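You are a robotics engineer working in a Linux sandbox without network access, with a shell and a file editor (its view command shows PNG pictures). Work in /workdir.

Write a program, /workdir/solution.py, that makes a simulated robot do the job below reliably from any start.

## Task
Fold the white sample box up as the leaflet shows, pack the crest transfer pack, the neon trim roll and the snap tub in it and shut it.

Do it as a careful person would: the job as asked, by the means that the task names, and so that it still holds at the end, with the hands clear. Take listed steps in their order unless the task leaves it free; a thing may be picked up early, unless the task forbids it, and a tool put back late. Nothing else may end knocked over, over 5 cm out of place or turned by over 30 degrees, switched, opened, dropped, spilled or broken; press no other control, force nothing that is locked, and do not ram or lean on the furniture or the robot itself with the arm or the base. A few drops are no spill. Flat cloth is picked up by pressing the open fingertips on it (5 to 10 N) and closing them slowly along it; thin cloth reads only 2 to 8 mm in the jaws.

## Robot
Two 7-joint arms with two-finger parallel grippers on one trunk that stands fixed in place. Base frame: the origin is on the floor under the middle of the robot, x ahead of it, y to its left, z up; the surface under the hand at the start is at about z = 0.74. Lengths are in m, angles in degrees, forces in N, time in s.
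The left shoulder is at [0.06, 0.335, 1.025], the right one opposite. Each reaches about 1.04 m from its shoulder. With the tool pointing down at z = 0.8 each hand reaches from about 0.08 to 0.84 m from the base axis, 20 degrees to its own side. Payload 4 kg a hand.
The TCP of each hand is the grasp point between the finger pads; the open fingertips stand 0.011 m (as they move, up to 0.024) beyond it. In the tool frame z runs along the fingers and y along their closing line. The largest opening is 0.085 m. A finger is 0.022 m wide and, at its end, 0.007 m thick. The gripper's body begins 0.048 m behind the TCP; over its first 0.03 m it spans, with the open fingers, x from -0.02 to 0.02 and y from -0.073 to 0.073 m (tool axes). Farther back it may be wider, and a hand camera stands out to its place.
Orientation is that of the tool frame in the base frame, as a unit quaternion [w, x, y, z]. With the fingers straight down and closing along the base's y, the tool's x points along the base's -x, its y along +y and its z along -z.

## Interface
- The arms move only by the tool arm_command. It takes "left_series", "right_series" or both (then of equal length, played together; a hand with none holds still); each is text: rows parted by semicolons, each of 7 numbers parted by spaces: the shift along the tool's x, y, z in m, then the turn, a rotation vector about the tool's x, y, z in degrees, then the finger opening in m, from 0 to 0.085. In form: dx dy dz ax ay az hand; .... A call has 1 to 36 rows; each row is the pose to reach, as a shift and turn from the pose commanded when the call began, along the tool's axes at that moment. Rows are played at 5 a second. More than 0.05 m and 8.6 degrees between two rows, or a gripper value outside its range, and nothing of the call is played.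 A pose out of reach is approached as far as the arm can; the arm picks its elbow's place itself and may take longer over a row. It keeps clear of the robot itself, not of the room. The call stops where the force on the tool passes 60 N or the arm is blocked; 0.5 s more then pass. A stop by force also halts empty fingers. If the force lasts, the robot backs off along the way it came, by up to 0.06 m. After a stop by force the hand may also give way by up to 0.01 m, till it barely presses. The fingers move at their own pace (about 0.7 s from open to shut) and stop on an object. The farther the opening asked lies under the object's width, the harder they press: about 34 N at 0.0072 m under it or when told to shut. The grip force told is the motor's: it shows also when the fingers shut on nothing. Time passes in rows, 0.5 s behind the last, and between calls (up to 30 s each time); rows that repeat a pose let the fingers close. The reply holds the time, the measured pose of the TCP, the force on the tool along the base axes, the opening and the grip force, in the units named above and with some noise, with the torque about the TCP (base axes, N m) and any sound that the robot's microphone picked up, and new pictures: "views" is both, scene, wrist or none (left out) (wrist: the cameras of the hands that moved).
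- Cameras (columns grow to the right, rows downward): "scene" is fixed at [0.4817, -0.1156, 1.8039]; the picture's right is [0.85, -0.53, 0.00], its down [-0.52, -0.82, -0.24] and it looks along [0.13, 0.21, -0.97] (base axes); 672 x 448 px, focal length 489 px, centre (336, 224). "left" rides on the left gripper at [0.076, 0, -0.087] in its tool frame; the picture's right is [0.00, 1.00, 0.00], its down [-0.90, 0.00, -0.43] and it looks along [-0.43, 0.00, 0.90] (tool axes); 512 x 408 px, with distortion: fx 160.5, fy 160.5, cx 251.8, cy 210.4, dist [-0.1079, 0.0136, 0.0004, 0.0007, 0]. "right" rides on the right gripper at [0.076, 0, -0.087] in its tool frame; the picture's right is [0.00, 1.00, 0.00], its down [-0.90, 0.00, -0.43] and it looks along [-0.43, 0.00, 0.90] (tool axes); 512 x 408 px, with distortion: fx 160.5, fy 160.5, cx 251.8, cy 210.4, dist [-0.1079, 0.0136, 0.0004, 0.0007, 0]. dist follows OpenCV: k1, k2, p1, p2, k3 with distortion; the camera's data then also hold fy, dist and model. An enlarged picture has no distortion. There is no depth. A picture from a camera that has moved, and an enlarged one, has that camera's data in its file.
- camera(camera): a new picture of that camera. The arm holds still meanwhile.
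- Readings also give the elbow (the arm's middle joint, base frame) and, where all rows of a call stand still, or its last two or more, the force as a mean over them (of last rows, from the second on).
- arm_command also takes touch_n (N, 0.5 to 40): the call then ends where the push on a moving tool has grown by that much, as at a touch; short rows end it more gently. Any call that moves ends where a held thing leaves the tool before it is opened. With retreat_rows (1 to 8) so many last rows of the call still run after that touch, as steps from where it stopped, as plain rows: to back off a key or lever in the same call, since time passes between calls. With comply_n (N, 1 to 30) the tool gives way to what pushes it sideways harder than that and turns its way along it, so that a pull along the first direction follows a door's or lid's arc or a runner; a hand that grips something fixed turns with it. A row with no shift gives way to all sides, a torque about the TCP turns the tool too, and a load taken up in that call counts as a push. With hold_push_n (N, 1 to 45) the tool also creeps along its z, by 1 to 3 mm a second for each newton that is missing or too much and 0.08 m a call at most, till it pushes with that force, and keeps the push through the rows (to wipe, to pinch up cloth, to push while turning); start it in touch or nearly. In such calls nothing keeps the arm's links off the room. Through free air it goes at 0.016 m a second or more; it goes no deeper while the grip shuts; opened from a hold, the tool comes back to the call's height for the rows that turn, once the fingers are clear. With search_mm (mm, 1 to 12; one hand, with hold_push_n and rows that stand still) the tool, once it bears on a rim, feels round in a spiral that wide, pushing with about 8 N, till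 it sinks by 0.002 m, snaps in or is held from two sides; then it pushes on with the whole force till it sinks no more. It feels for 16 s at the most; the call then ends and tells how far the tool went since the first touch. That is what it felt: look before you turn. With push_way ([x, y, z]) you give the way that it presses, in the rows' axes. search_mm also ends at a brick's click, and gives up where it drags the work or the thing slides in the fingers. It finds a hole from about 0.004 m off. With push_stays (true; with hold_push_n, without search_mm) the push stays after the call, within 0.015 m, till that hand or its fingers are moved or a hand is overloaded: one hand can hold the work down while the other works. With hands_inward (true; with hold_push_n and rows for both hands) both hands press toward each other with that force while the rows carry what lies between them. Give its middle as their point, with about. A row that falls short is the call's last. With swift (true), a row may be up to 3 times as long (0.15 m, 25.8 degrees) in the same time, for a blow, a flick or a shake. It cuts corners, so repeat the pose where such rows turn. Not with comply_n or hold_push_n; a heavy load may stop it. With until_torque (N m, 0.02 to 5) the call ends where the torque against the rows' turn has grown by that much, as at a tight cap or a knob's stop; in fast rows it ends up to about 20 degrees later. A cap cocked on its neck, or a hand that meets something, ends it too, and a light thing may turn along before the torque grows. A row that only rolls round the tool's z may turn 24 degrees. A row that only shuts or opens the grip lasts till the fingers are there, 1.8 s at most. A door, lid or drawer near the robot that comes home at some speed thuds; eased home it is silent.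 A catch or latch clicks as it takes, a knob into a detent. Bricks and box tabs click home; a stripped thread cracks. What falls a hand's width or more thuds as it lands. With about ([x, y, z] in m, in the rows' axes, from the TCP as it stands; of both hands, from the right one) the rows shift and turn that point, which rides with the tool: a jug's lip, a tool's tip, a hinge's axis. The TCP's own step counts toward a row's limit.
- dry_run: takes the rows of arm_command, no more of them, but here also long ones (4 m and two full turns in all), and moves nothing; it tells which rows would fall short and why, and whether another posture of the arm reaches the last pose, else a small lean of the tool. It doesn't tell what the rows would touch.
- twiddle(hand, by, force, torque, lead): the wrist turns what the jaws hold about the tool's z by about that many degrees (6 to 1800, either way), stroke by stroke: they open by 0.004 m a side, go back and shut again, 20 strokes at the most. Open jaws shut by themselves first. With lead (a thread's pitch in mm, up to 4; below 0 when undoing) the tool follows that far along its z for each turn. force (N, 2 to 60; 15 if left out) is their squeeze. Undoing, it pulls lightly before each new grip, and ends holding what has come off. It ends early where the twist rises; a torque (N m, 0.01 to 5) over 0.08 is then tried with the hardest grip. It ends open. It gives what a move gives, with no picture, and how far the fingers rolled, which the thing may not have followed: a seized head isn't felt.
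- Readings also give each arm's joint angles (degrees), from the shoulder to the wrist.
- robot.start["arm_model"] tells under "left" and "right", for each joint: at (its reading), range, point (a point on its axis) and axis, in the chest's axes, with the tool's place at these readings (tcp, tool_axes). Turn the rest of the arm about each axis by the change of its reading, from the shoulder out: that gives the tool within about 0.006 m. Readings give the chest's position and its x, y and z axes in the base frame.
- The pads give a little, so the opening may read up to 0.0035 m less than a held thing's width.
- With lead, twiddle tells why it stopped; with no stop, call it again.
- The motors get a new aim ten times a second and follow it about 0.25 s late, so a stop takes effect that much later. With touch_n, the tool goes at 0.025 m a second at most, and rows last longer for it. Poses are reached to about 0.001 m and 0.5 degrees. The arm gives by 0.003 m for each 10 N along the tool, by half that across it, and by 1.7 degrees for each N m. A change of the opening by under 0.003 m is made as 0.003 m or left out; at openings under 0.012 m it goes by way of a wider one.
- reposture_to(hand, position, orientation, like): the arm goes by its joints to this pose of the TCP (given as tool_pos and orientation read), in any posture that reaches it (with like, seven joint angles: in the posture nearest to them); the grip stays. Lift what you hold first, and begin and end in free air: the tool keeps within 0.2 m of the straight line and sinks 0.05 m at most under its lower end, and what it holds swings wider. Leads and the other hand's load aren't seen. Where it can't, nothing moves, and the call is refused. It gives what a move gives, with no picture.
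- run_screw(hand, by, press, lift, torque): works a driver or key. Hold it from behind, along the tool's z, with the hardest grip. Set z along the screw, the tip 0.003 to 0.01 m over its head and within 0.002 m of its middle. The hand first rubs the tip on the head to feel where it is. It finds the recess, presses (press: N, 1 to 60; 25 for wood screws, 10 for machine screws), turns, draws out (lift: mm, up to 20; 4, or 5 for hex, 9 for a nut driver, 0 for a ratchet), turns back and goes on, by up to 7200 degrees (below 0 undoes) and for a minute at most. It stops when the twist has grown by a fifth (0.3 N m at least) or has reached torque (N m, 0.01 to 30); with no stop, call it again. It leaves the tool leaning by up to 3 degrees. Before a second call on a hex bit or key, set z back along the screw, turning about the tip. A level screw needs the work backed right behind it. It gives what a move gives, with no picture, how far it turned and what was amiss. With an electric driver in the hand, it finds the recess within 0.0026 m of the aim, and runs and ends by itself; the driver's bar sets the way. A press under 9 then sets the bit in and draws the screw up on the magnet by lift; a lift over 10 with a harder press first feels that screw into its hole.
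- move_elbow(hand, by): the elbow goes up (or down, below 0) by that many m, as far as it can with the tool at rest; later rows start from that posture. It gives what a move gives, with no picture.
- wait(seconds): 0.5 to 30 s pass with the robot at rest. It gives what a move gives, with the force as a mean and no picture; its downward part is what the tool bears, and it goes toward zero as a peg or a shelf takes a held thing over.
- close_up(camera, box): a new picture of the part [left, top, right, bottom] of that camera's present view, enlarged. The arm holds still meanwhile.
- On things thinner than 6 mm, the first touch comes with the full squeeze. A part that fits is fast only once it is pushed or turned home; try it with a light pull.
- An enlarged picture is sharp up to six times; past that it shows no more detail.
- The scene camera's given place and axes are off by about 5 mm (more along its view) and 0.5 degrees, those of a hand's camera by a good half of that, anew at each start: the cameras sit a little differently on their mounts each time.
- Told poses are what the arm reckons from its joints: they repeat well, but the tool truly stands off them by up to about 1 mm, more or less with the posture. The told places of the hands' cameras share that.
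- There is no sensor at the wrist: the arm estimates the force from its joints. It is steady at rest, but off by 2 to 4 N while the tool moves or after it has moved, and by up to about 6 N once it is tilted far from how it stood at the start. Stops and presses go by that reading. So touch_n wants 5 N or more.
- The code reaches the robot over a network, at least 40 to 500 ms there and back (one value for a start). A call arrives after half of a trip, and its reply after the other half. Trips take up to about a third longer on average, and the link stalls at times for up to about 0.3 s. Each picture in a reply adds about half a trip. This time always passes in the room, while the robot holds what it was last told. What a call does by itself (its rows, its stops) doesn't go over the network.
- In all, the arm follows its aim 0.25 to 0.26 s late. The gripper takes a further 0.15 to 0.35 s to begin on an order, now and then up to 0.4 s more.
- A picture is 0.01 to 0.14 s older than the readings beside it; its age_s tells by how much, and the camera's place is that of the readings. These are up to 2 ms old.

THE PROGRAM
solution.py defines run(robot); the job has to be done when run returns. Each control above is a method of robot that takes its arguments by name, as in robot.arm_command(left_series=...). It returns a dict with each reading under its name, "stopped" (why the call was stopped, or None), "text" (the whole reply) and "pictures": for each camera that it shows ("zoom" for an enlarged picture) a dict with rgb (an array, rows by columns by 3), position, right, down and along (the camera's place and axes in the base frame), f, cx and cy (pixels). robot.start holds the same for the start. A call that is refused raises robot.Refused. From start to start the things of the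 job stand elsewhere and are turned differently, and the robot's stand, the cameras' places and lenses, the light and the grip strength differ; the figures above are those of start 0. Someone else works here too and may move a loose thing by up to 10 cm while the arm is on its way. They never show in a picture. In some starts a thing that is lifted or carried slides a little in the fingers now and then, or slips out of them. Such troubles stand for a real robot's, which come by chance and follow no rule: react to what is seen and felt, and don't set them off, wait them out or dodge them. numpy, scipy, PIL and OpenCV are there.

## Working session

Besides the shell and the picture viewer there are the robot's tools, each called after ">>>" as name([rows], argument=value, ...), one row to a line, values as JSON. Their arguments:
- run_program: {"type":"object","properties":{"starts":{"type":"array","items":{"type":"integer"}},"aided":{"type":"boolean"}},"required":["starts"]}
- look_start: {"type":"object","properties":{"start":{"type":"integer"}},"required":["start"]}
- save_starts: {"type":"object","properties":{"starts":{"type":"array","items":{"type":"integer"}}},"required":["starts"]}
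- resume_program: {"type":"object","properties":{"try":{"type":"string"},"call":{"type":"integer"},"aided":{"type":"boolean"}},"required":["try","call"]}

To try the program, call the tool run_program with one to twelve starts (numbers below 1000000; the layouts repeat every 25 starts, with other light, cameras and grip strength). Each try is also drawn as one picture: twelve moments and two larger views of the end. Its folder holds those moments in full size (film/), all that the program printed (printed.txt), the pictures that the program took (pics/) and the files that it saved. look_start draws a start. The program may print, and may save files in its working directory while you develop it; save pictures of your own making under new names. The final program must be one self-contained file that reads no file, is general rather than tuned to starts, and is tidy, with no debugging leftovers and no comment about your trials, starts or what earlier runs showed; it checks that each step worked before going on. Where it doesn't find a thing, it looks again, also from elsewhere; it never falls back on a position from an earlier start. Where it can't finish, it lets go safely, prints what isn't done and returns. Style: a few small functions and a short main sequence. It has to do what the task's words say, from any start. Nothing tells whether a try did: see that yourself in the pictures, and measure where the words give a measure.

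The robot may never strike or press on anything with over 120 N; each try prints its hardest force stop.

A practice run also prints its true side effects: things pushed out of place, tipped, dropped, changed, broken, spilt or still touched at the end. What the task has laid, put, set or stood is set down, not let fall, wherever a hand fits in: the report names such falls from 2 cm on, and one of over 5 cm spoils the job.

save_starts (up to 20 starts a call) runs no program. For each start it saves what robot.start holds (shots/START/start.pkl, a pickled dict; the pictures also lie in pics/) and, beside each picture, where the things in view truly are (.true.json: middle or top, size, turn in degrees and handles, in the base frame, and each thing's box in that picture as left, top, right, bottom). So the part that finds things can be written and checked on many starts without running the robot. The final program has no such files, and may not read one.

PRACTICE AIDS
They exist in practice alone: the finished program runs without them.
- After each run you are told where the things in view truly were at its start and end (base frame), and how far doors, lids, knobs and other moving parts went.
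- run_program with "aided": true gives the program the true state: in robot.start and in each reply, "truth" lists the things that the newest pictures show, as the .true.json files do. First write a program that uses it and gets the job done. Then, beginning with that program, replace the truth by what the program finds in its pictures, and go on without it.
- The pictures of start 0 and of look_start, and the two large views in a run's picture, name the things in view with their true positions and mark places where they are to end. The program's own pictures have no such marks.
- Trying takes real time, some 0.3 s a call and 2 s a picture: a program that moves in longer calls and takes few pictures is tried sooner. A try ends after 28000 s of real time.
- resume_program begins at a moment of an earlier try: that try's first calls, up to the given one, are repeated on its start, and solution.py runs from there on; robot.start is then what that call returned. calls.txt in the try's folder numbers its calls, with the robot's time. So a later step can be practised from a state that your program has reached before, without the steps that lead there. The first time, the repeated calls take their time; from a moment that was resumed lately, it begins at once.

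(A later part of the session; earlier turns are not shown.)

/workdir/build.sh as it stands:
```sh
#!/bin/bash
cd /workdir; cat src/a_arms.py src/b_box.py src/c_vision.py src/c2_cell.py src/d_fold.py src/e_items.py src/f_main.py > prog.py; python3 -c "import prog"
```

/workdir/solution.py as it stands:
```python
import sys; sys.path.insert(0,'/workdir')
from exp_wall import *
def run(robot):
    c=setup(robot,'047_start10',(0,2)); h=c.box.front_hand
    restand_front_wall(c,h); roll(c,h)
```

```bash
cd /workdir && cat src/d_fold.py
```

```text
# ---------------------------------------------------------------- folding

def hold(cell, hand, pose, depth, approach=90):
    """Presses the shut fingertips down on the card and leaves them there."""
    cell.move(hand, [shifted(pose, approach * Z), shifted(pose, 9 * Z), pose])
    cell.arms.move({hand: [pressed(hand, cell.box.world(pose), depth)] * 2})


def unhold(cell, hand):
    now = cell.arms.measured(hand)._replace(w=0)
    cell.arms.move({hand: [shifted(now, 6 * Z), shifted(now, 90 * Z)]})


def edge_arc(radius, angle, below=0):
    """Where a panel's outer face is at that radius: how far out from its hinge, and how high."""
    c, s = np.cos(np.radians(angle)), np.sin(np.radians(angle))
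    return radius * c + 1.5 * s, 1.5 + radius * s - 1.5 * c - below


class Flange:
    """A panel that is raised by its free edge with the flat of both fingers."""

    def __init__(self, middle, out, width, facing):
        self.middle, self.out, self.width, self.facing = np.array([*middle, 0.0]), out, width, facing
        self.along = abs(np.cross(Z, out))

    def pose(self, out, height, yaw=0, roll=0):
        R = turn(np.cross(self.out, self.along), yaw) @ turn(np.cross(self.along, Z), roll) @ upright(self.facing)
        corner = upright(self.facing).T @ (-11 * self.out - 26.5 * self.along)
        return tip(self.middle + out * self.out - 26.5 * self.along + height * Z, R, 40, corner)


def lift_edge(cell, hand, flange, preload=6):
    """One finger presses on the edge and lifts it by friction; the other slips under and carries it up."""
    at, r = flange.pose, flange.width
    cell.move(hand, [at(r + 20, 90, 10), at(r + 20, 10, 10)] + [at(r + 20, -5, 10)] * 2)
    cell.move(hand, [at(r + 9.2 - preload, -6, 10)] * 2, step=5)
    path = [at(r + 9.2 - preload, -6, 10, roll) for roll in (3, 5, 7, 7)]
    path += [at(r + 9.2 * k - preload, -6, 10 * k, 7) for k in (0.5, 0, -0.3, -0.3)]
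    for angle in np.arange(390 / r, 81, 195 / r):
        k = np.clip((80 - angle) / 40, 0, 1)
        path.append(at(*edge_arc(r - 1.5 - k * (preload - 1.5), angle, 9), -3 * k, 7 * k))
    path += [at(*edge_arc(r, angle, 12)) for angle in (70, 60, 50, 40, 30)]
    cell.move(hand, path + [at(r + 5, edge_arc(r, 30, 12)[1])])


def crease(cell, hand, flange, angle, dwell):
    """Folds a raised panel past where it is to stand, since the card springs back."""
    at, r = flange.pose, flange.width
    up = [at(*edge_arc(r, a, 12)) for a in range(30, 90, 6)]
    over = [at(*edge_arc(r - 11, a)) for a in np.linspace(90, angle, 8)]
    cell.move(hand, up + over + over[-1:])
    cell.arms.wait(dwell)
    cell.move(hand, over[::-2] + [at(2, r - 9), at(35, r - 9), at(35, 90)])


def fold(cell, hand, name, flange, angle, enough, dwell=7):
    for attempt in range(4):
        lift_edge(cell, hand, flange, 6 + attempt)
        crease(cell, hand, flange, angle, dwell)
        if cell.inspect(hand, flange.middle[1], name) >= enough:
            return
    raise Failed(f'the {name} does not stay up')


def sweep_ear(cell, hand, side, end, angle):
    """Swings an ear in round its upright hinge with the shut fingers."""
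    def at(a, height=10):
        ear = np.array([side, end, 0]) * way(90 + a)
        face = np.array([side, end, 0]) * way(a)
        R = upright(-side * end * (180 - angle) * np.clip((a - 30) / 90, 0, 1))
        x, y = abs(face @ R[:, :2])
        clear = 1.5 + max(11 * x + 6.5 * y, 8 * x + 14 * y)
        return tip(np.array([90 * side, 78.2 * end, height]) + 43 * ear + clear * face, R)
    approach = [shifted(at(-35, height), 15 * side * U) for height in (90, 90, 10)]
    cell.move(hand, approach + [at(a) for a in np.linspace(-27, angle, 16)] + [at(angle)])
    cell.arms.wait(7)
    cell.move(hand, [at(a) for a in np.linspace(angle, 65, 5)[1:]] + [at(65, 90)])


def fold_ear(cell, hand, side, end):
    name = f"{'far' if side > 0 else 'near'} {'back' if end > 0 else 'front'} ear"
    for angle in (148, 155, 160):
        sweep_ear(cell, hand, side, end, angle)
        if cell.inspect(hand, 145 * end, name) >= 65:
            return
    raise Failed(f'the {name} does not stay in')


def fold_sides(cell):
    box = cell.box
    hold(cell, box.lid_hand, tip((0, 35, 3), upright(0, 30)), 20)
    cell.inspect(box.front_hand, -60)
    for name, side in (('far side', 1), ('near side', -1)):
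        fold(cell, box.front_hand, name, Flange((86.5 * side, -30), side * U, 48.5, 0), 160, 65)


def fold_ears(cell):
    box = cell.box
    for side in (1, -1):
        fold_ear(cell, box.front_hand, side, -1)
    unhold(cell, box.lid_hand)
    cell.move(box.lid_hand, [tip((0, 170, 130), upright())])
    hold(cell, box.front_hand, tip((0, -30, 3), upright(0, -30)), 16)
    cell.inspect(box.lid_hand, 120)
    for side in (1, -1):
        fold_ear(cell, box.lid_hand, side, 1)
    unhold(cell, box.front_hand)
    cell.stand_by(box.front_hand)


def jaw(v, height, lean=0, opening=50, gap=None):
    """A pose of the open hand, given by the tip of the finger that is nearer the lid."""
    return leaning(v, height, lean, opening, (gap or opening) / 2, gap=gap)


def on_inner_wall(angle):
    """One fingertip on the inner wall, rolled over by that angle, the other backing the front wall.

    The tip rides round with the card: dragged toward its fellow, it would curl.
    """
    radius, lean = (np.interp(angle, (90, 120, 132, 149, 156), at) for at in ((39, 39, 39, 43, 46), (-28, -25, -22, -10, 0)))
    v, height, _ = (-74.8, 48.6, 0) + radius * way(90 - angle) + 1.5 * way(180 - angle)
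    return jaw(v, height, lean, (v + 83.1) / np.cos(np.radians(lean)))


def stand_front_wall(cell, hand):
    """A fingertip pushes the raised strip upright and on over the ears, then takes a new footing on it."""
    over = [(-80, 82, -5), (-66, 77, -12), (-54, 68, -20), (-44, 58, -25), (-42, 47, -28), (-41, 62, -28)]
    cell.move(hand, [jaw(-195, 120), jaw(-195, 40)])
    cell.move(hand, [jaw(*p) for p in ((-160, 42), (-140, 60), (-115, 75), (-94, 82))], step=20)
    cell.move(hand, [jaw(*p) for p in over], step=5)


def restand_front_wall(cell, hand):
    """The outer finger stands up a wall that has been rolled over once and has sprung back."""
    cell.move(hand, [jaw(-90, 130, -35, 75), jaw(-90, 82, -35, 75)])
    cell.move(hand, [jaw(-45, 80, -35, 75), jaw(-22, 76, -35, 75), jaw(-31, 73, -32, 62)], step=6)


def roll_front_wall(cell, hand):
    """Rolls the inner wall down and squeezes until its tabs reach their slots. Returns whether they did."""
    cell.move(hand, [jaw(-39, 70, -28), jaw(-36.5, 58, -28)], step=5)
    cell.move(hand, [on_inner_wall(a) for a in np.linspace(90, 156, 12)] + [on_inner_wall(156)] * 2, step=2)
    for v, height, lean, gap in ((-66, 6, 0, 17), (-70, 8, -4, 13), (-73, 10, -2, 10)):
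        cell.move(hand, [jaw(v, height, lean, 0, gap)] * 8)
        seated = cell.arms.measured(hand).w < 12
        if seated:
            break
        cell.arms.wait(6)
    cell.move(hand, [jaw(-66, 7, 0, 24)] * 5 + [jaw(-66, 85, 0, 24)], step=15)
    return seated


def press_tabs_home(cell, hand):
    cell.move(hand, [tip((0, -77, 85), upright())] * 4)
    hold(cell, hand, tip((0, -77, 51), upright()), 21)
    cell.arms.wait(2)
    unhold(cell, hand)
    return 'click' in cell.arms.heard


def lock_front_wall(cell):
    box, hand = cell.box, cell.box.front_hand
    hold(cell, box.lid_hand, tip((0, 58, 3), upright(0, 35)), 20)
    cell.inspect(hand, -110)
    for attempt in range(4):
        lift_edge(cell, hand, Flange((0, -81.6), -V, 101.4, -90), 5 + attempt)
        cell.move(hand, [tip((0, -205, 110), upright(-90), 40)])
        if cell.inspect(hand, -210, 'front wall') > 20:
            break
    else:
        raise Failed('the front wall does not come up')
    for stand in (stand_front_wall, restand_front_wall, restand_front_wall):
        stand(cell, hand)
        cell.arms.heard = ''
        if roll_front_wall(cell, hand) and press_tabs_home(cell, hand):
            break
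        box.angles.update({'front wall': 55, 'wall top': 55, 'inner wall': 40})
        cell.inspect(hand, -110)
    else:
        raise Failed('the tabs of the front wall do not lock')
    box.lock()
    unhold(cell, box.lid_hand)
    cell.stand_by(box.lid_hand)


def fold_lid_edges(cell):
    """The wings are creased to stand square. The flap is left springy: it holds the lid shut."""
    box, hand = cell.box, cell.box.lid_hand
    cell.inspect(hand, 225)
    cell.move(box.front_hand, [tip((0, 100, 110), upright(0, -30))])
    hold(cell, box.front_hand, tip((0, 175, 3), upright(0, -30)), 22)
    cell.inspect(hand, 240)
    for name, side in (('far wing', 1), ('near wing', -1)):
        fold(cell, hand, name, Flange((82 * side, 225), side * U, 40.5, 0), 162, 82)
    fold(cell, hand, 'flap', Flange((0, 282.6), V, 39.4, 90), 100, 35, dwell=0.5)
    unhold(cell, box.front_hand)
    cell.move(box.front_hand, [tip((0, -60, 130), upright())])


# ---------------------------------------------------------------- the lid

def leaning(v, height, lean, opening=0, across=0, behind=0, gap=None):
    """A pose in the box's middle plane, of the spot `across` toward the lid and `behind` the tips."""
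    return tip((0, v, height), upright(0, lean), opening, (0, -across, -behind), gap)


def hold_tray(cell):
    """The front hand presses on the front wall, lying low so that the lid can come down over it."""
    hand, pose = cell.box.front_hand, leaning(-79, 51, -58, across=-6.5)
    cell.move(hand, [shifted(pose, (0, -90, 70)), shifted(pose, (0, -30, 12))])
    hold(cell, hand, pose, 10, approach=9)


def behind_lid(angle, out=0):
    """The side of the shut fingers under the lid's front edge, wall and lid raised as one."""
    v, height, _ = 81.6 * U + 1.5 * V + 201 * way(angle)
    return leaning(v + out, height, 50 - max(0, angle - 25) / 2, across=-13.5, behind=21)


def on_lid(angle):
    """The shut fingertips on the outside of the lid, which is tipped forward by that angle."""
    v, height, _ = 81.6 * U + 49.5 * V + 125 * way(90 + angle) + 1.5 * way(angle)
    return leaning(v, height, 20, across=-6.5)


def astride(angle, up=0, back=0):
    """One finger backs the back wall while the other bears on the lid, tipped forward by that angle."""
    offset = 1.5 + np.array([-1.5, 9.5, 0]) @ way(angle)
    lean = 180 - angle - np.degrees(np.arccos(offset / 85))
    return leaning(83.1 + back, 40 + up, lean, 85, across=42.5)


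def pull_lid_up(cell, hand):
    """Lifts the lid by its flap, far enough for a finger to get under it."""
    def at(share, opening, up=22):
        lean = 25 - 62 * share
        v, height, _ = 81.6 * U + 1.5 * V + 48 * way(50 * share) + 153 * way(64 * share) + up * way(90 - lean)
        return leaning(v, height, lean, opening, gap=3)
    cell.move(hand, [at(0, 40, 90), at(0, 40)] + [at(0, 0)] * 5)
    if cell.arms.measured(hand).w > 1:
        cell.move(hand, [at(k, 0) for k in np.linspace(0, 1, 13)[1:]] + [at(1, 0)] * 15)
        cell.move(hand, [at(k, 0) for k in (0.9, 0.8, 0.7, 0.6, 0.5)] + [at(0.5, 40)] * 5 + [at(0.5, 40, 80)])
    else:
        cell.move(hand, [at(0, 40)] * 5 + [at(0, 40, 90)])


def stand_lid(cell, hand, start):
    """Gets behind the lid and pushes it upright."""
    cell.move(hand, [leaning(365, 150, 30), behind_lid(start, 45), behind_lid(start, 5)])
    cell.move(hand, [behind_lid(a) for a in np.arange(start, 95, 4.8)] + [on_lid(10)])


def raise_lid(cell):
    box, hand = cell.box, cell.box.lid_hand
    for _ in range(3):
        cell.inspect(box.front_hand, -20)
        hold_tray(cell)
        pull_lid_up(cell, hand)
        stand_lid(cell, hand, 12)
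        cell.arms.wait(2)
        cell.move(hand, [behind_lid(a) for a in range(90, 30, -10)] + [leaning(365, 150, 30)])
        unhold(cell, box.front_hand)
        box.angles['lid'] = 4
        if cell.inspect(box.front_hand, -10, 'back wall', 170) > 30:
            return
    raise Failed('the lid does not come up')


def tuck_flap(cell):
    """One hand brings the lid down while the other pushes the flap in behind the front wall."""
    front, back = cell.box.front_hand, cell.box.lid_hand

    def pusher(v, height):
        return leaning(v, height, -42, across=6.5)
    cell.move(back, [on_lid(a) for a in (20, 30, 45, 55, 63, 63, 50, 35, 20, 10)], step=15)
    cell.move(back, [astride(45, 70, 70)] * 4 + [astride(45, 0, 30), astride(50, 0, 8), astride(63)], step=20)
    cell.move(front, [leaning(-79, 56, -58, across=-6.5), leaning(-115, 58, -58, across=-6.5), pusher(-112, 100)])
    cell.move(back, [astride(68)], step=10)
    cell.move(front, [pusher(*p) for p in ((-93, 90), (-83, 82), (-73, 77), (-65, 76))], step=4)
    for angle, v, height in ((72, -65, 68), (76, -65, 64), (79, -66, 64), (81, -68, 64)):
        cell.move_both([pusher(v, height)], [astride(angle)], step=4)
    cell.move(front, [pusher(-85, 64), leaning(-170, 110, -42)])
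    cell.move(back, [astride(a) for a in (84, 87, 89, 91, 92)] + [astride(92, -2)] * 2, step=5)
    cell.arms.wait(8)
    cell.move(back, [astride(92, 0, 3), astride(92, 30, 8), astride(92, 120, 20)], step=15)
```

```bash
cd /workdir && cat src/e_items.py src/f_main.py; cat dev.py sol_dev.py
```

```text
# ---------------------------------------------------------------- the three things

Grasp = namedtuple('Grasp', 'hand R width lean')
GRIP_HEIGHT = 7


def nearer_hand(point):
    return 'left' if point[1] > 0 else 'right'


def lean_back(facing, lean):
    return turn(way(facing + 90), -lean) @ upright(facing)


def survey(cell, hand, x, y):
    """Looks over one side of the table and notes the things seen there."""
    cell.travel(hand, tip((x, np.sign(SHOULDER[hand][1]) * y, TABLE + 240), lean_back(0, 25)))
    view = cell.view(hand)
    for thing in THINGS:
        place = thing not in cell.packed and find_thing(view, thing)
        if place:
            cell.places[thing] = place
    return view


def search(cell, thing):
    """Looks for a thing from several places, first on the side where it was."""
    last = cell.places.pop(thing, None)
    first = nearer_hand(last.p) if last else 'left'
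    for hand in sorted(SHOULDER, key=lambda h: h != first):
        for x, y in ((600, 300), (680, 420), (540, 130), (700, 150)):
            survey(cell, hand, x, y)
            if thing in cell.places:
                return cell.stand_by(hand)
        cell.stand_by(hand)
    raise Failed(f'the {thing.name} is not to be seen')


def plan_grasp(thing, place):
    """Across the narrow side and upright if the arm reaches; else leaning back about the closing line."""
    hand = nearer_hand(place.p)
    out = outward(hand, place.p)
    ways = [(place.yaw, thing.width), (place.yaw + 90, thing.length)]
    if thing.width == thing.length:
        ways = [(heading(out), thing.width)]
    for (facing, width), lean in product(ways, range(0, 36, 5)):
        facing = heading(out) + wrap(facing - heading(out), 180)
        if np.linalg.norm(out - WRIST * np.sin(np.radians(lean)) * way(facing)) < REACH:
            return Grasp(hand, lean_back(facing, lean), width, lean)
    raise Failed(f'the {thing.name} is out of reach')


def jaws(grasp, point, height, spare):
    """The fingers round a thing that stands at the point, lifted by `height`, `spare` wider than it."""
    low = GRIP_HEIGHT + 11 * np.sin(np.radians(grasp.lean))
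    return tip(point + (low + height) * Z, grasp.R, min(85, grasp.width + spare), gap=grasp.width)


def close_in(cell, thing):
    """Brings a hand over a thing and looks again, until the thing is where the hand expects it."""
    for _ in range(6):
        if thing not in cell.places:
            search(cell, thing)
        place = cell.places[thing]
        grasp = plan_grasp(thing, place)
        hover = jaws(grasp, place.p, thing.height + 25, 28)
        if np.linalg.norm(hover.p - cell.arms.aim[grasp.hand].p) < 60:
            cell.arms.move({grasp.hand: [hover] * 3})
        else:
            cell.travel(grasp.hand, hover)
        seen = find_thing(cell.view(grasp.hand), thing)
        if seen is None:
            search(cell, thing)
            continue
        cell.places[thing] = seen
        if np.linalg.norm(seen.p - place.p) < 3 and abs(wrap(seen.yaw - place.yaw, 180)) < 3:
            return grasp
    raise Failed(f'the {thing.name} does not keep still')


def holding(cell, hand):
    return cell.arms.reading[hand + '_grip_force'] > 5


def pick(cell, thing):
    """Takes hold of a thing. Returns the grasp, or None with the hand open above the place."""
    grasp = close_in(cell, thing)
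    hand, point = grasp.hand, cell.places[thing].p
    cell.arms.move({hand: [jaws(grasp, point, thing.height + 8, 28)]})
    if not cell.arms.move({hand: [jaws(grasp, point, 0, 28)]}, touch_n=8):
        cell.arms.move({hand: [jaws(grasp, point, 0, -4)] * 6})
        if holding(cell, hand):
            return grasp
    let_go(cell, hand, 85)
    return None


def let_go(cell, hand, opening):
    here = cell.arms.aim[hand]._replace(w=min(85, opening))
    cell.arms.move({hand: [here] * 5 + [shifted(here, 60 * Z)]}, step=20)


def deliver(cell, thing, grasp, route, R, height):
    """Carries the held thing along the route at that height and sets it down at its end."""
    hand, start, end = grasp.hand, cell.places[thing].p, route[-1]
    turned = grasp._replace(R=R)
    path = [jaws(grasp, start, height, -4)]
    path += [jaws(turned, point, height + TABLE - point[2], -4) for point in route]
    path += [jaws(turned, end, 14, -4)]
    lost = cell.arms.move({hand: path}, step=30, carrying=True) or not holding(cell, hand)
    if not lost:
        cell.arms.move({hand: [jaws(turned, end, -1, -4)]}, step=3, carrying=True, touch_n=6)
    let_go(cell, hand, grasp.width + 7)
    cell.places[thing] = Place(cell.arms.aim[hand].p * (1, 1, 0) + TABLE * Z, heading(cell.arms.aim[hand].R[:, 0]))
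    return not lost


def in_the_way(box, thing, point):
    """Whether a thing stands where the blank will lie or the hands will work."""
    u, v, _ = box.local(point)
    radius = thing.width / 2 if thing.width == thing.length else np.hypot(thing.width, thing.length) / 2
    return any(abs(u) < half + radius and low - radius < v < high + radius
               for half, low, high in ((185, -150, 290), (95, -235, 375)))


def parking_place(cell, thing, boxes):
    """The nearest free place within easy reach."""
    here = cell.places[thing].p
    others = [place.p for other, place in cell.places.items() if other != thing]
    spots = [np.array([x, y, TABLE]) for x in np.arange(cell.table_edge + 80, 740, 15) for y in range(-470, 471, 15)]
    spots = [p for p in spots if np.linalg.norm(outward(nearer_hand(here), p)) < REACH - 25
             and not any(in_the_way(box, thing, p) for box in boxes)
             and all(np.linalg.norm(p - other) > 105 for other in others)]
    if not spots:
        raise Failed(f'there is no room to put the {thing.name} aside')
    return min(spots, key=lambda p: np.linalg.norm(p - here))


def park(cell, thing, grasp, boxes):
    deliver(cell, thing, grasp, [parking_place(cell, thing, boxes)], grasp.R, 36)


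def clear_space(cell, goal):
    """Puts aside whatever stands where the box is to be folded."""
    for thing in THINGS:
        for _ in range(4):
            if thing not in cell.places:
                search(cell, thing)
            if not in_the_way(goal, thing, cell.places[thing].p):
                break
            grasp = pick(cell, thing)
            if grasp:
                park(cell, thing, grasp, [cell.box, goal])
                cell.stand_by(close_in(cell, thing).hand)
        else:
            raise Failed(f'the {thing.name} could not be put aside')


def is_packed(box, thing, place):
    u, v, _ = box.local(place.p)
    return np.hypot(u - thing.spot[0], v - thing.spot[1]) < 12


def pack(cell, thing):
    box = cell.box
    for _ in range(6):
        grasp = pick(cell, thing)
        if grasp and (grasp.lean or grasp.width != thing.width):
            park(cell, thing, grasp, [box])
        elif grasp:
            behind = box.local(cell.places[thing].p)[1] > 60
            route = [(155, 340, 0), (152, 95, 0), (115, 50, 0)] * bool(behind) + [(*thing.spot, 3)]
            R = box.world(tip(Z, upright(-90))).R
            arrived = deliver(cell, thing, grasp, box.point(route), R, 58)
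            seen = find_thing(cell.view(grasp.hand), thing, 3)
            cell.stand_by(grasp.hand)
            if arrived and seen and is_packed(box, thing, seen):
                cell.places[thing] = seen
                return cell.packed.append(thing)
            search(cell, thing)
    raise Failed(f'the {thing.name} could not be packed')


# ---------------------------------------------------------------- the whole job

def survey_table(cell):
    for hand, shoulder in SHOULDER.items():
        cell.arms.reposture(hand, Pose(np.array([500, 0.9 * shoulder[1], TABLE + 260]), upright(), 85))
    for x, y in ((600, 240), (540, 150), (680, 150)):
        views = [survey(cell, hand, x, y) for hand in SHOULDER]
        cell.box, cell.table_edge = find_blank(views), find_table_edge(views)
        if cell.box:
            return withdraw(cell)
    raise Failed('the flat box is not to be seen')


def calibrate(cell, hand, v):
    """Looks at the blank with the hand turned three ways, to learn how its camera sits."""
    for _ in range(3):
        point = cell.box.point((0, v, 150))
        point[0] = min(point[0], 620)
        views, origins = [], []
        for facing in (-90, 0, 90):
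            cell.arms.move({hand: [tip(point, upright(facing))] * 4})
            views.append(cell.view(hand))
            observe_box(cell.box, views[-1], [])
            origins.append(cell.box.origin)
        if np.ptp(origins, axis=0).max() < 15 and fit_box(cell.box, views, PANELS, mount_too=True) > 150:
            cell.mounts[hand] = views[0].mount
            return cell.stand_by(hand)
    raise Failed(f'the {hand} camera does not show the flat box clearly')


def calibrate_cameras(cell):
    calibrate(cell, cell.box.front_hand, -40)
    calibrate(cell, cell.box.lid_hand, 130)


def folding_place(cell):
    """Square to the table's edge, the near side overhanging, where the fewest things are in the way."""
    sign = cell.box.sign
    boxes = [Box((cell.table_edge + 95, -sign * y), 0, sign) for y in (55, 65, 45, 75, 35, 80, 30)]
    return min(boxes, key=lambda box: sum(in_the_way(box, thing, at.p) for thing, at in cell.places.items()))


def drag_blank(cell, goal):
    """The hands press on two corners of the blank and pull it along; it lags, so they go a little too far."""
    box = cell.box

    def finger(hand, share, height):
        spot, depth = ((78, -80, 3), 10) if hand == box.front_hand else ((74, 275, 3), 6)
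        out = outward(hand, box.point(spot))
        lean = np.degrees(np.arcsin(np.clip((np.linalg.norm(out) - REACH) / WRIST, 0.35, 0.6)))
        at = Box(box.origin + share * (goal.origin - box.origin), box.yaw * (1 - share), box.sign)
        pose = tip(at.point(spot) + height * Z, lean_back(heading(out), lean), spot=(-11, 0, 0))
        return pose if height else pressed(hand, pose, depth)

    def follow(stages, step=45):
        cell.arms.move({hand: [finger(hand, *stage) for stage in stages] for hand in SHOULDER}, step)
    for hand in SHOULDER:
        cell.travel(hand, finger(hand, 0, 107))
    follow([(0, 9)])
    follow([(0, 0)] * 2, step=6)
    follow([(share, 0) for share in np.linspace(0, 1.25, 7)[1:]], step=15)
    follow([(1.25, 7), (1.25, 107)])
    box.origin, box.yaw = goal.origin, goal.yaw


def place_blank(cell):
    goal = folding_place(cell)
    clear_space(cell, goal)
    for _ in range(8):
        cell.inspect(cell.box.front_hand, -60)
        du, dv, _ = cell.box.origin - goal.origin
        if abs(du) < 6 and abs(dv) < 10 and abs(cell.box.yaw) < 2.5:
            return cell.stand_by(cell.box.front_hand)
        drag_blank(cell, goal)
    raise Failed('the blank could not be brought within reach')


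def pack_all(cell):
    withdraw(cell)
    for thing in THINGS:
        pack(cell, thing)


def lid_is_shut(cell):
    """Seen from the front, the lid lies level between the walls and none of the things shows."""
    box = deepcopy(cell.box)
    box.angles.update({'back wall': 88, 'lid': 93})
    box.fixed = box.fixed + ['back wall']
    box.hidden = [name for name in PANELS if name not in ('wall top', 'far side', 'near side', 'lid')]
    view = cell.look_down(box.front_hand, -190)
    observe_box(box, view, ['lid'])
    cell.box.origin, cell.box.yaw = box.origin, box.yaw
    return box.angles['lid'] > 86 and seen_share(box, view, 'lid') > 0.75


def shut_lid(cell):
    box = cell.box
    start = cell.inspect(box.front_hand, -10, 'back wall', 170) - 2
    box.angles.update({'back wall': 70, 'lid': 40})
    for _ in range(3):
        hold_tray(cell)
        stand_lid(cell, box.lid_hand, start)
        tuck_flap(cell)
        cell.stand_by(box.lid_hand)
        cell.arms.wait(5)
        if lid_is_shut(cell):
            return
    raise Failed('the lid does not stay shut')


def withdraw(cell):
    for hand in SHOULDER:
        cell.stand_by(hand)


def give_up(cell):
    """Opens the fingers and lifts the hands clear."""
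    for hand in SHOULDER:
        here = cell.arms.measured(hand)
        cell.arms.aim[hand] = here._replace(w=cell.arms.aim[hand].w)
        let_go(cell, hand, here.w + 12 * holding(cell, hand))
    if cell.box:
        withdraw(cell)


STEPS = {survey_table: 'find the box',
         calibrate_cameras: 'measure the cameras',
         place_blank: 'bring the blank within reach',
         fold_sides: 'fold the sides up',
         fold_ears: 'turn the ears in',
         lock_front_wall: 'roll the front wall over and lock it',
         fold_lid_edges: 'fold the wings and the flap',
         raise_lid: 'raise the lid',
         pack_all: 'pack the three things',
         shut_lid: 'shut the lid',
         withdraw: 'take the hands away'}


def run(robot):
    cell = Cell(robot)
    for index, step in enumerate(STEPS):
        try:
            step(cell)
        except (Failed, robot.Refused) as trouble:
            print(f"Stopped: {trouble}. Not done: {'; '.join(list(STEPS.values())[index:])}.")
            with suppress(Failed, robot.Refused):
                give_up(cell)
            return
    print('The box is folded, packed and shut.')
"""Aided harness: truth instead of vision, with logging."""
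import sys,pickle,glob,traceback,numpy as np
import prog as P
from prog import *
np.set_printoptions(precision=1,suppress=True,linewidth=170)
LOG=[]; S={}
say=print
def print(*a,loud=False):
    with open('detail.txt','a') as f: say(*a,file=f)
    if loud or S.get('loud'): say(*a)
def tdict(r): return {t['name'].replace('white sample box','').strip() or 'box':t for t in r.get('truth',[])}
def tangles(T,sign):
    m={'left':'near','right':'far'} if sign>0 else {'left':'far','right':'near'}
    A={}
    for k,t in T.items():
        if 'now' in t:
            w=k.replace('lid wing','wing').replace('lid flap','flap').split(); w[0]=m.get(w[0],w[0]); A[' '.join(w)]=t['now']
    return A
def short(A): return ' '.join('%s=%.0f'%(k if k in('lid','flap') else ''.join(x[0] for x in k.split()) + ('g' if 'wing' in k else ''),A[k]) for k in P.PANELS if k in A and abs(A[k])>.5)
def tbox(T):
    t=T['box']; c=1000*np.array(t['centre']); yaw=t['yaw']; sign=1 if abs(wrap(yaw))<90 else -1
    return c,wrap(yaw,180),sign
def patch():
    ob,ft,fb=P.observe_box,P.find_thing,P.find_blank
    def view(c,hand):
        c.arms.resync(hand)
        r=c.arms.robot.camera(camera=hand); T=tdict(r)
        if 'truth' in r: T={**tdict(c.arms.robot.camera(camera='scene')),**T}
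        v=View(r['pictures'][hand],c.mounts[hand],c.whites.get(hand)); c.whites[hand]=v.white; v.T=T
        v.entry=dict(stage=S['stage'],hand=hand,time=c.arms.reading['time'],pic=r['pictures'][hand],T=T,names=None,mount=c.mounts[hand],white=v.white,prior=deepcopy(c.box))
        LOG.append(v.entry)
        for th in THINGS:
            if th.name in T:
                p=1000*np.array(T[th.name]['centre']); q=S.get(th.name)
                if q is not None and np.linalg.norm(p-q)>4: print('   TRUE MOVE',th.name,q,'->',p,'tilt',T[th.name]['tilt'])
                S[th.name]=p
        return v
    def observe(box,v,names,*a,**k):
        v.entry.update(names=list(names),prior=deepcopy(box)); n=ob(box,v,names,*a,**k); v.entry['result']=deepcopy(box)
        o='   seen t=%.0f %s n=%s %.1f,%.1f,%.1f'%(v.entry['time'],v.entry['hand'][0],n,*box.origin[:2],box.yaw)
        if 'box' in v.T:
            c,yaw,sign=tbox(v.T); A=tangles(v.T,sign)
            o+=' err %.1f,%.1f,%.1f '%(*(box.origin-c)[:2],box.yaw-yaw)+' '.join('%s%s %.0f/%.0f'%('*'*(k in names),''.join(w[0] for w in k.split())+'g'*('wing' in k),box.angles[k],A[k]) for k in PANELS if k in A and (k in names or abs(box.angles[k]-A[k])>5 and 'ear' not in k))
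        else: o+=' '+' '.join('%s=%.0f'%(k,box.angles[k]) for k in names)
        print(o); return n
    def thing(v,th,*a,**k):
        p=ft(v,th,*a,**k); t=v.T.get(th.name)
        if p is not None: print('   %s t=%.0f'%(th.name.split()[-1],v.entry['time']),p.p[:2],'%.0f'%p.yaw,*(('err',p.p[:2]-1000*np.array(t['centre'][:2]),'%.0f'%wrap(p.yaw-t['yaw']-90,180)*(th.width!=th.length)) if t else ()))
        return p
    Cell.view=view; P.observe_box=observe; P.find_thing=thing
def trace():
    play=Arms.play
    def logged(s,hands,rows,options):
        done,st=play(s,hands,rows,options)
        o=[]
        for h in SHOULDER:
            m=s.measured(h); e=m.p-s.aim[h].p; F=np.array(s.reading[h+'_contact_force'])
            if np.linalg.norm(e)>3 or np.linalg.norm(F)>7 or S.get('verbose'): o.append('%s e%s F%s w%.1f'%(h[0],e,F,m.w))
        heard=[l for l in s.reading['text'].split('\n') if l.startswith('heard') or 'out of reach' in l]
        fr=[f.name for f in traceback.extract_stack() if f.filename.endswith('prog.py') and f.name not in('move','play','travel')][-1:]
        open('trace.txt','a').write('t=%.1f %s %s %s %s\n'%(s.reading['time'],fr,' | '.join(o),st or '',heard or ''))
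        if st or heard: print('   t=%.1f'%s.reading['time'],fr,(st or '')[:70],heard or '')
        return done,st
    Arms.play=logged
    rs=Arms.resync
    def resync(s,h):
        a=s.aim[h]; rs(s,h)
        if s.aim[h] is not a: print('   RESYNC t=%.0f'%s.reading['time'],h,s.aim[h].p-a.p,'%.1f'%angle_between(a,s.aim[h]))
    Arms.resync=resync
def save(cell,name):
    r=cell.arms.robot; cell.arms.robot=None; rd=cell.arms.reading; cell.arms.reading={k:v for k,v in rd.items() if k!='pictures'}
    pickle.dump(cell,open('state_%s.pkl'%name,'wb')); cell.arms.robot=r; cell.arms.reading=rd
def run_steps(robot,src=None,first=None,last=None):
    names=[f.__name__ for f in P.STEPS]
    if src:
        cell=pickle.load(open(glob.glob('/workdir/runs/%s*/state_%s.pkl'%(src,first))[0],'rb')); cell.arms.robot=robot; cell.arms.reading=robot.start
    else: cell=Cell(robot)
    S['cell']=cell
    try:
        for f in list(P.STEPS)[names.index(first) if first else 0:names.index(last)+1 if last else None]:
            S['stage']=f.__name__; print('==',f.__name__,'t=%.1f'%cell.arms.reading['time']); save(cell,f.__name__)
            f(cell)
        print('DONE t=%.0f'%cell.arms.reading['time'],loud=True)
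    except Exception as e: print('FAILED t=%.0f'%cell.arms.reading['time'],[f.name+':%d'%f.lineno for f in traceback.extract_tb(e.__traceback__)][1:],repr(e)[:200],loud=True)
    finally: pickle.dump(LOG,open('log.pkl','wb'))
    return cell
def peek(tag=''):
    c=S['cell']; T=tdict(c.arms.robot.camera(camera='scene'))
    for h in S.get('peek',()): T.update(tdict(c.arms.robot.camera(camera=h)))
    o=['%s e%s F%s w%.1f'%(h[0],c.arms.measured(h).p-c.arms.aim[h].p,np.array(c.arms.reading[h+'_contact_force']),c.arms.measured(h).w) for h in S.get('show',SHOULDER)]
    print('     ',tag,short(tangles(T,c.box.sign)),tbox(T)[:2] if 'box' in T else '',*o,loud=True)
def stepwise(*callers):
    """play the paths of these functions pose by pose and print the truth"""
    move=Cell.move
    def slow(s,hand,path,**o):
        if traceback.extract_stack()[-2].name not in callers: return move(s,hand,path,**o)
        i=0
        while i<len(path):
            j=i+1
            while j<len(path) and path[j] is path[i]: j+=1
            move(s,hand,path[i:j],**o); S['show']=[hand]; peek(path[i].p[1:]); i=j
    Cell.move=slow
def after(*callers):
    """print the truth after each move of these functions"""
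    move=Cell.move
    def told(s,hand,path,**o):
        move(s,hand,path,**o)
        if traceback.extract_stack()[-2].name in callers: S['show']=[hand]; peek(path[-1].p[1:])
    Cell.move=told
import sys; sys.path.insert(0,'/workdir')
from dev import *
def run(robot):
    patch(); trace(); run_steps(robot)
```

```bash
cd /workdir && ./build.sh && cp prog.py solution.py && cat exp_wall.py && cat ov.py && nproc && ls runs | tail -20
```

```text
import dev
from dev import *
def setup(robot,run,shift=(0,0)):
    """state in the middle of lock_front_wall, front hand in free air, holder pressing"""
    patch(); trace(); S['stage']='x'; S['loud']=1; S['peek']=['left']
    c=pickle.load(open('/workdir/runs/%s/state_lock_front_wall.pkl'%run,'rb')); c.arms=Arms(robot); S['cell']=c; b=c.box
    h=b.lid_hand; c.arms.aim[h]=c.arms.commanded[h]=pressed(h,b.world(tip((0,58,3),upright(0,35))),20)
    h=b.front_hand; c.arms.aim[h]=c.arms.commanded[h]=c.arms.aim[h]._replace(w=0)
    p,yaw,_=tbox(tdict(robot.camera(camera='scene'))); b.origin=np.array([p[0]+shift[0],p[1]+shift[1],740.]); b.yaw=yaw
    S['show']=[h]; return c
def roll(cell,hand,z0=6,depth=22):
    cell.move(hand, [jaw(-39, 70, -28), jaw(-36.5, 58, -28)], step=5)
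    cell.move(hand, [on_inner_wall(a) for a in np.linspace(90, 156, 12)] + [on_inner_wall(156)] * 2, step=2); peek('rolled')
    for v, height, lean, gap in ((-66, z0, 0, 17), (-70, 8, -4, 13), (-73, 10, -2, 10)):
        cell.move(hand, [jaw(v, height, lean, 0, gap)] * 8); peek('squeezed')
        seated = cell.arms.measured(hand).w < 12
        if seated: break
        cell.arms.wait(6)
    back=cell.box.lid_hand; S['show']=list(SHOULDER)
    cell.move(hand,[jaw(-72.5,6,0,0,10)])
    unhold(cell,back); peek('unheld')
    v=cell.box.local(cell.arms.measured(hand).p)[1]; print('wall at',v)
    pose=shifted(leaning(v+1.5,54,50,across=6.5),-52*U)
    cell.move(back,[shifted(pose,(0,60,60)),shifted(pose,(0,0,10)),pose]); peek('on top')
    for d in (10,18,25):
        cell.arms.move({back:[pressed(back,cell.box.world(pose),d)]*2},step=5); peek('down %d'%d)
    cell.move(hand, [jaw(-66, 7, 0, 24)] * 5 + [jaw(-66, 85, 0, 24)], step=15); peek('open')
    now=cell.arms.measured(back)._replace(w=0)
    cell.arms.move({back:[shifted(now,6*Z),shifted(now,cell.box.axes@(0,80,70))]}); peek('free'); print(cell.arms.heard)
# overlay of the fitted model on logged views: ov.py RUN "idx" [cols] [true]
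import sys,cv2,copy
from sheet import load,sheet
import prog as P
from prog import *
from dev import tbox,tangles
def overlay(v,box,crop=(60,560,130,900)):
    im=cv2.resize(v.picture['rgb'],None,fx=2,fy=2,interpolation=cv2.INTER_CUBIC)
    e=edges_in(v,box,[n for n in PANELS if n not in box.hidden])
    for q in v.project(box.point(e.points)):
        if np.all(abs(q)<2000): cv2.circle(im,tuple(((q*2+.5)*8).round().astype(int)),7,(255,0,0),-1,cv2.LINE_AA,3)
    return im[crop[0]:crop[1],crop[2]:crop[3]]
if __name__=='__main__':
    ims=[];lab=[]
    for spec in sys.argv[1].split(','):
        run,i=spec.split(':'); e=load(run)[int(i)]; v=View(e['pic'],e['mount'],e['white'])
        ims.append(overlay(v,e['result']) if 'result' in e else cv2.resize(v.picture['rgb'],None,fx=2,fy=2)[60:560,130:900]); lab.append(spec)
    sheet(ims,lab,int(sys.argv[2]) if len(sys.argv)>2 else 2,float(sys.argv[3]) if len(sys.argv)>3 else 1)
2
042_start13
043_start0
043_start13
043_start19
044_start19
045_start19
046_start0
046_start13
046_start19
047_start1
047_start10
047_start15
047_start2
047_start3
047_start8
048_start19
049_start10
050_start10
051_start10
052_start10
```

>>> run_program(starts=[4,13,6])

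```text
start 4: the program ran to its end; ended at 687 s after 267 calls; force stops 0; side effects: none; picture: runs/053_start4/film.png
truly, at the start (base frame, m): white sample box middle [0.623, -0.027, 0.741], turned -3.0 degrees; crest transfer pack middle [0.646, 0.374, 0.751], turned 122.0 degrees; white sample box inside top [0.623, -0.025, 0.743], turned -3.0 degrees; neon trim roll middle [0.701, -0.276, 0.752], turned -178.0 degrees; snap tub middle [0.622, -0.385, 0.755], turned 4.0 degrees; white sample box left lid wing middle [0.535, 0.188, 0.741], turned to 0.0 degrees (shut 90.0, open 0.0); white sample box left back ear middle [0.519, 0.085, 0.741], turned to 0.0 degrees (shut 90.0, open 0.0); white sample box lid middle [0.635, 0.179, 0.741], turned to 0.0 degrees (shut 90.0, open 0.0); white sample box lid flap middle [0.641, 0.275, 0.741], turned to 0.0 degrees (shut 90.0, open 0.0); white sample box back wall middle [0.629, 0.079, 0.741], turned to -0.0 degrees (shut 90.0, open 0.0); white sample box left side middle [0.512, -0.02, 0.741], turned to 0.0 degrees (shut 90.0, open 0.0); white sample box left front ear middle [0.506, -0.127, 0.741], turned to -0.0 degrees (shut 90.0, open 0.0); white sample box right lid wing middle [0.735, 0.176, 0.741], turned to 0.0 degrees (shut 90.0, open 0.0); white sample box right back ear middle [0.739, 0.072, 0.741], turned to 0.0 degrees (shut 90.0, open 0.0); white sample box inner wall middle [0.613, -0.186, 0.741], turned to 0.0 degrees (shut 90.0, open 0.0); white sample box wall top middle [0.615, -0.16, 0.741], turned to -0.0 degrees (shut 90.0, open 0.0)
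truly, at the end (base frame, m): white sample box middle [0.553, -0.06, 0.741], turned -1.0 degrees; crest transfer pack middle [0.516, -0.057, 0.754], turned -1.0 degrees; white sample box inside top [0.553, -0.058, 0.743], turned -1.0 degrees; neon trim roll middle [0.588, -0.084, 0.755], turned 86.0 degrees; white sample box wall top middle [0.552, -0.139, 0.789], turned to 91.3 degrees (shut 90.0, open 0.0); white sample box front wall middle [0.552, -0.142, 0.766], turned to 89.4 degrees (shut 90.0, open 0.0); white sample box inner wall middle [0.552, -0.135, 0.766], turned to 88.0 degrees (shut 90.0, open 0.0); white sample box lid flap middle [0.552, -0.13, 0.764], turned to 84.7 degrees (shut 90.0, open 0.0); white sample box lid middle [0.553, -0.053, 0.786], turned to 94.8 degrees (shut 90.0, open 0.0); white sample box left side middle [0.466, -0.059, 0.766], turned to 89.6 degrees (shut 90.0, open 0.0); white sample box left lid wing middle [0.471, -0.054, 0.768], turned to 92.1 degrees (shut 90.0, open 0.0); white sample box right side middle [0.639, -0.061, 0.766], turned to 89.6 degrees (shut 90.0, open 0.0); white sample box right lid wing middle [0.635, -0.056, 0.768], turned to 90.2 degrees (shut 90.0, open 0.0); white sample box back wall middle [0.554, 0.023, 0.766], turned to 87.5 degrees (shut 90.0, open 0.0); white sample box right back ear middle [0.613, 0.018, 0.766], turned to 89.4 degrees (shut 90.0, open 0.0); white sample box left back ear middle [0.494, 0.019, 0.766], turned to 89.4 degrees (shut 90.0, open 0.0)
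truly, parts that move: white sample box left lid wing turns from 90 (shut) to 0 (open) degrees: 0 at the start, 0 to 156.6 on the way, 92.1 at the end; white sample box left back ear turns from 90 (shut) to 0 (open) degrees: 0 at the start, -33.9 to 149.5 on the way, 89.4 at the end; white sample box lid turns from 90 (shut) to 0 (open) degrees: 0 at the start, 0 to 94.8 on the way, 94.8 at the end; white sample box lid flap turns from 90 (shut) to 0 (open) degrees: 0 at the start, 0 to 105.9 on the way, 84.7 at the end; white sample box back wall turns from 90 (shut) to 0 (open) degrees: -0 at the start, -0.1 to 90.5 on the way, 87.5 at the end; white sample box left side turns from 90 (shut) to 0 (open) degrees: 0 at the start, -0.3 to 148.1 on the way, 89.6 at the end; white sample box left front ear turns from 90 (shut) to 0 (open) degrees: -0 at the start, -34 to 155.4 on the way, 89.6 at the end; white sample box right lid wing turns from 90 (shut) to 0 (open) degrees: 0 at the start, 0 to 153.5 on the way, 90.2 at the end
Stopped: the lid does not stay shut. Not done: shut the lid; take the hands away.

start 13: the program ran to its end; ended at 795 s after 294 calls; force stops 0; side effects: none; picture: runs/053_start13/film.png
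truly, at the start (base frame, m): white sample box middle [0.614, -0.073, 0.741], turned 20.0 degrees; crest transfer pack middle [0.612, 0.337, 0.751], turned 166.0 degrees; white sample box inside top [0.614, -0.071, 0.743], turned 20.0 degrees; neon trim roll middle [0.753, -0.322, 0.752], turned 47.0 degrees; snap tub middle [0.895, -0.268, 0.755], turned -104.0 degrees; white sample box left front ear middle [0.548, -0.212, 0.741], turned to -0.0 degrees (shut 90.0, open 0.0); white sample box inner wall middle [0.67, -0.223, 0.741], turned to 0.0 degrees (shut 90.0, open 0.0); white sample box wall top middle [0.66, -0.198, 0.741], turned to -0.0 degrees (shut 90.0, open 0.0); white sample box front wall middle [0.651, -0.172, 0.741], turned to -0.0 degrees (shut 90.0, open 0.0); white sample box lid middle [0.543, 0.121, 0.741], turned to -0.0 degrees (shut 90.0, open 0.0); white sample box lid flap middle [0.51, 0.211, 0.741], turned to 0.0 degrees (shut 90.0, open 0.0); white sample box left lid wing middle [0.448, 0.089, 0.741], turned to 0.0 degrees (shut 90.0, open 0.0); white sample box left side middle [0.511, -0.111, 0.741], turned to 0.0 degrees (shut 90.0, open 0.0); white sample box right lid wing middle [0.636, 0.158, 0.741], turned to 0.0 degrees (shut 90.0, open 0.0); white sample box back wall middle [0.578, 0.026, 0.741], turned to -0.0 degrees (shut 90.0, open 0.0); white sample box left back ear middle [0.474, -0.012, 0.741], turned to 0.0 degrees (shut 90.0, open 0.0)
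truly, at the end (base frame, m): white sample box middle [0.557, -0.067, 0.741], turned 0.0 degrees; crest transfer pack middle [0.518, -0.068, 0.754], turned 0.0 degrees; white sample box inside top [0.557, -0.066, 0.743], turned 0.0 degrees; white sample box wall top middle [0.558, -0.146, 0.789], turned to 91.2 degrees (shut 90.0, open 0.0); white sample box front wall middle [0.558, -0.149, 0.766], turned to 89.4 degrees (shut 90.0, open 0.0); white sample box inner wall middle [0.558, -0.142, 0.766], turned to 88.0 degrees (shut 90.0, open 0.0); white sample box lid middle [0.557, -0.06, 0.786], turned to 94.9 degrees (shut 90.0, open 0.0); white sample box left side middle [0.471, -0.068, 0.766], turned to 89.7 degrees (shut 90.0, open 0.0); white sample box left lid wing middle [0.476, -0.063, 0.768], turned to 93.5 degrees (shut 90.0, open 0.0); white sample box right side middle [0.644, -0.067, 0.766], turned to 89.7 degrees (shut 90.0, open 0.0); white sample box right lid wing middle [0.639, -0.062, 0.768], turned to 91.4 degrees (shut 90.0, open 0.0); white sample box back wall middle [0.557, 0.015, 0.766], turned to 87.5 degrees (shut 90.0, open 0.0); white sample box right back ear middle [0.617, 0.012, 0.766], turned to 89.4 degrees (shut 90.0, open 0.0); white sample box left back ear middle [0.497, 0.011, 0.766], turned to 89.4 degrees (shut 90.0, open 0.0)
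truly, parts that move: white sample box left front ear turns from 90 (shut) to 0 (open) degrees: -0 at the start, -34.6 to 154.9 on the way, 89.6 at the end; white sample box inner wall turns from 90 (shut) to 0 (open) degrees: 0 at the start, 0 to 108.6 on the way, 88 at the end; white sample box wall top turns from 90 (shut) to 0 (open) degrees: -0 at the start, -0 to 97.8 on the way, 91.2 at the end; white sample box front wall turns from 90 (shut) to 0 (open) degrees: -0 at the start, -0 to 90.7 on the way, 89.4 at the end; white sample box lid turns from 90 (shut) to 0 (open) degrees: -0 at the start, -0.1 to 94.9 on the way, 94.9 at the end; white sample box lid flap turns from 90 (shut) to 0 (open) degrees: 0 at the start, 0 to 105.7 on the way, 84.7 at the end; white sample box left lid wing turns from 90 (shut) to 0 (open) degrees: 0 at the start, 0 to 158.7 on the way, 93.5 at the end; white sample box left side turns from 90 (shut) to 0 (open) degrees: 0 at the start, -0.1 to 148.3 on the way, 89.7 at the end
Stopped: the lid does not stay shut. Not done: shut the lid; take the hands away.

start 6: the program ran to its end; ended at 350 s after 122 calls; force stops 1, the hardest at 66 N; side effects: none; picture: runs/053_start6/film.png
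truly, at the start (base frame, m): white sample box middle [0.635, -0.086, 0.741], turned -1.0 degrees; crest transfer pack middle [0.581, 0.333, 0.751], turned 176.0 degrees; white sample box inside top [0.635, -0.084, 0.743], turned -1.0 degrees; neon trim roll middle [0.771, -0.38, 0.752], turned 104.0 degrees; snap tub middle [0.538, -0.507, 0.755], turned 47.0 degrees; white sample box left back ear middle [0.527, 0.022, 0.741], turned to 0.0 degrees (shut 90.0, open 0.0); white sample box left lid wing middle [0.54, 0.126, 0.741], turned to 0.0 degrees (shut 90.0, open 0.0); white sample box left side middle [0.524, -0.083, 0.741], turned to 0.0 degrees (shut 90.0, open 0.0); white sample box back wall middle [0.638, 0.02, 0.741], turned to -0.0 degrees (shut 90.0, open 0.0); white sample box lid middle [0.64, 0.12, 0.741], turned to 0.0 degrees (shut 90.0, open 0.0); white sample box inner wall middle [0.631, -0.246, 0.741], turned to 0.0 degrees (shut 90.0, open 0.0); white sample box left front ear middle [0.522, -0.191, 0.741], turned to -0.0 degrees (shut 90.0, open 0.0); white sample box lid flap middle [0.643, 0.216, 0.741], turned to 0.0 degrees (shut 90.0, open 0.0); white sample box wall top middle [0.631, -0.219, 0.741], turned to -0.0 degrees (shut 90.0, open 0.0); white sample box front wall middle [0.632, -0.192, 0.741], turned to -0.0 degrees (shut 90.0, open 0.0); white sample box right lid wing middle [0.741, 0.121, 0.741], turned to 0.0 degrees (shut 90.0, open 0.0)
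truly, at the end (base frame, m): white sample box middle [0.556, -0.011, 0.741], turned -1.0 degrees; crest transfer pack middle [0.589, 0.371, 0.751], turned 176.0 degrees; white sample box inside top [0.556, -0.009, 0.743], turned -1.0 degrees; neon trim roll middle [0.771, -0.38, 0.752], turned 104.0 degrees; snap tub middle [0.538, -0.507, 0.755], turned 47.0 degrees; white sample box lid flap middle [0.562, 0.291, 0.742], turned to 0.0 degrees (shut 90.0, open 0.0); white sample box inner wall middle [0.554, -0.117, 0.812], turned to 17.6 degrees (shut 90.0, open 0.0); white sample box lid middle [0.56, 0.195, 0.741], turned to 0.0 degrees (shut 90.0, open 0.0); white sample box wall top middle [0.554, -0.12, 0.785], turned to 23.7 degrees (shut 90.0, open 0.0); white sample box left lid wing middle [0.46, 0.2, 0.742], turned to 0.0 degrees (shut 90.0, open 0.0); white sample box right lid wing middle [0.661, 0.196, 0.742], turned to 0.0 degrees (shut 90.0, open 0.0); white sample box front wall middle [0.554, -0.106, 0.762], turned to 56.0 degrees (shut 90.0, open 0.0); white sample box left front ear middle [0.489, -0.087, 0.772], turned to 91.2 degrees (shut 90.0, open 0.0); white sample box right front ear middle [0.619, -0.09, 0.772], turned to 90.1 degrees (shut 90.0, open 0.0); white sample box back wall middle [0.558, 0.095, 0.741], turned to -0.0 degrees (shut 90.0, open 0.0); white sample box left back ear middle [0.491, 0.07, 0.772], turned to 87.4 degrees (shut 90.0, open 0.0)
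truly, parts that move: white sample box left back ear turns from 90 (shut) to 0 (open) degrees: 0 at the start, -32.2 to 149.3 on the way, 87.4 at the end; white sample box left lid wing turns from 90 (shut) to 0 (open) degrees: 0 at the start, 0 to 0 on the way, 0 at the end; white sample box left side turns from 90 (shut) to 0 (open) degrees: 0 at the start, -0.2 to 147.7 on the way, 74.5 at the end; white sample box back wall turns from 90 (shut) to 0 (open) degrees: -0 at the start, -0 to 0.9 on the way, -0 at the end; white sample box lid turns from 90 (shut) to 0 (open) degrees: 0 at the start, -0.1 to 0 on the way, 0 at the end; white sample box inner wall turns from 90 (shut) to 0 (open) degrees: 0 at the start, 0 to 35.5 on the way, 17.6 at the end; white sample box left front ear turns from 90 (shut) to 0 (open) degrees: -0 at the start, -32.3 to 154.1 on the way, 91.2 at the end; white sample box lid flap turns from 90 (shut) to 0 (open) degrees: 0 at the start, 0 to 0 on the way, 0 at the end
Stopped: the right hand was stopped: stopped in row 20 (right hand): the force on the tool passed its limit at 66 N (the readings are from after the stop); the commanded pose is now the measured one. Not done: roll the front wall over and lock it; fold the wings and the flap; raise the lid; pack the three things; shut the lid; take the hands away.
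```

```bash
cd /workdir; ls runs/053_start6 runs/053_start6/pics runs/053_start6/film; tail -32 runs/053_start6/calls.txt | cut -c1-220
```

```text
runs/053_start6:
calls.txt
film
film.png
pics
printed.txt
solution.py

runs/053_start6/film:
00_0s.png
01_22s.png
02_45s.png
03_75s.png
04_92s.png
05_110s.png
06_138s.png
07_167s.png
08_200s.png
09_256s.png
10_312s.png
11_350s.png

runs/053_start6/pics:
000_left.json
000_left.png
000_right.json
000_right.png
000_scene.json
000_scene.png
006_left.json
006_left.png
008_right.json
008_right.png
014_right.json
014_right.png
017_right.json
017_right.png
019_right.json
019_right.png
023_left.json
023_left.png
026_left.json
026_left.png
028_left.json
028_left.png
032_left.json
032_left.png
035_left.json
035_left.png
045_left.json
045_left.png
049_right.json
049_right.png
060_right.json
060_right.png
066_right.json
066_right.png
077_right.json
077_right.png
088_right.json
088_right.png
099_right.json
099_right.png
105_right.json
105_right.png
111_right.json
111_right.png
118_left.json
118_left.png
124_left.json
124_left.png
130_left.json
130_left.png
137_right.json
137_right.png
145_right.json
145_right.png
91 255.8 s arm_command
92 263.6 s wait
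93 266.2 s arm_command
94 268.9 s arm_command
95 269.2 s camera
96 275.3 s arm_command
97 283.1 s wait
98 285.2 s arm_command
99 286.9 s arm_command
100 287.3 s camera
101 289.5 s arm_command
102 291.9 s arm_command
103 294.2 s arm_command
104 295.3 s arm_command
105 297.5 s arm_command
106 297.7 s camera
107 302.0 s arm_command
108 303.8 s arm_command
109 311.8 s arm_command
110 316.3 s arm_command
111 317.6 s arm_command
112 321.3 s arm_command
113 321.6 s camera
114 324.0 s arm_command
115 327.1 s arm_command
116 332.0 s arm_command
117 333.8 s arm_command
118 338.4 s arm_command
119 341.5 s arm_command
120 344.7 s arm_command
121 347.6 s arm_command
122 349.9 s arm_command
```

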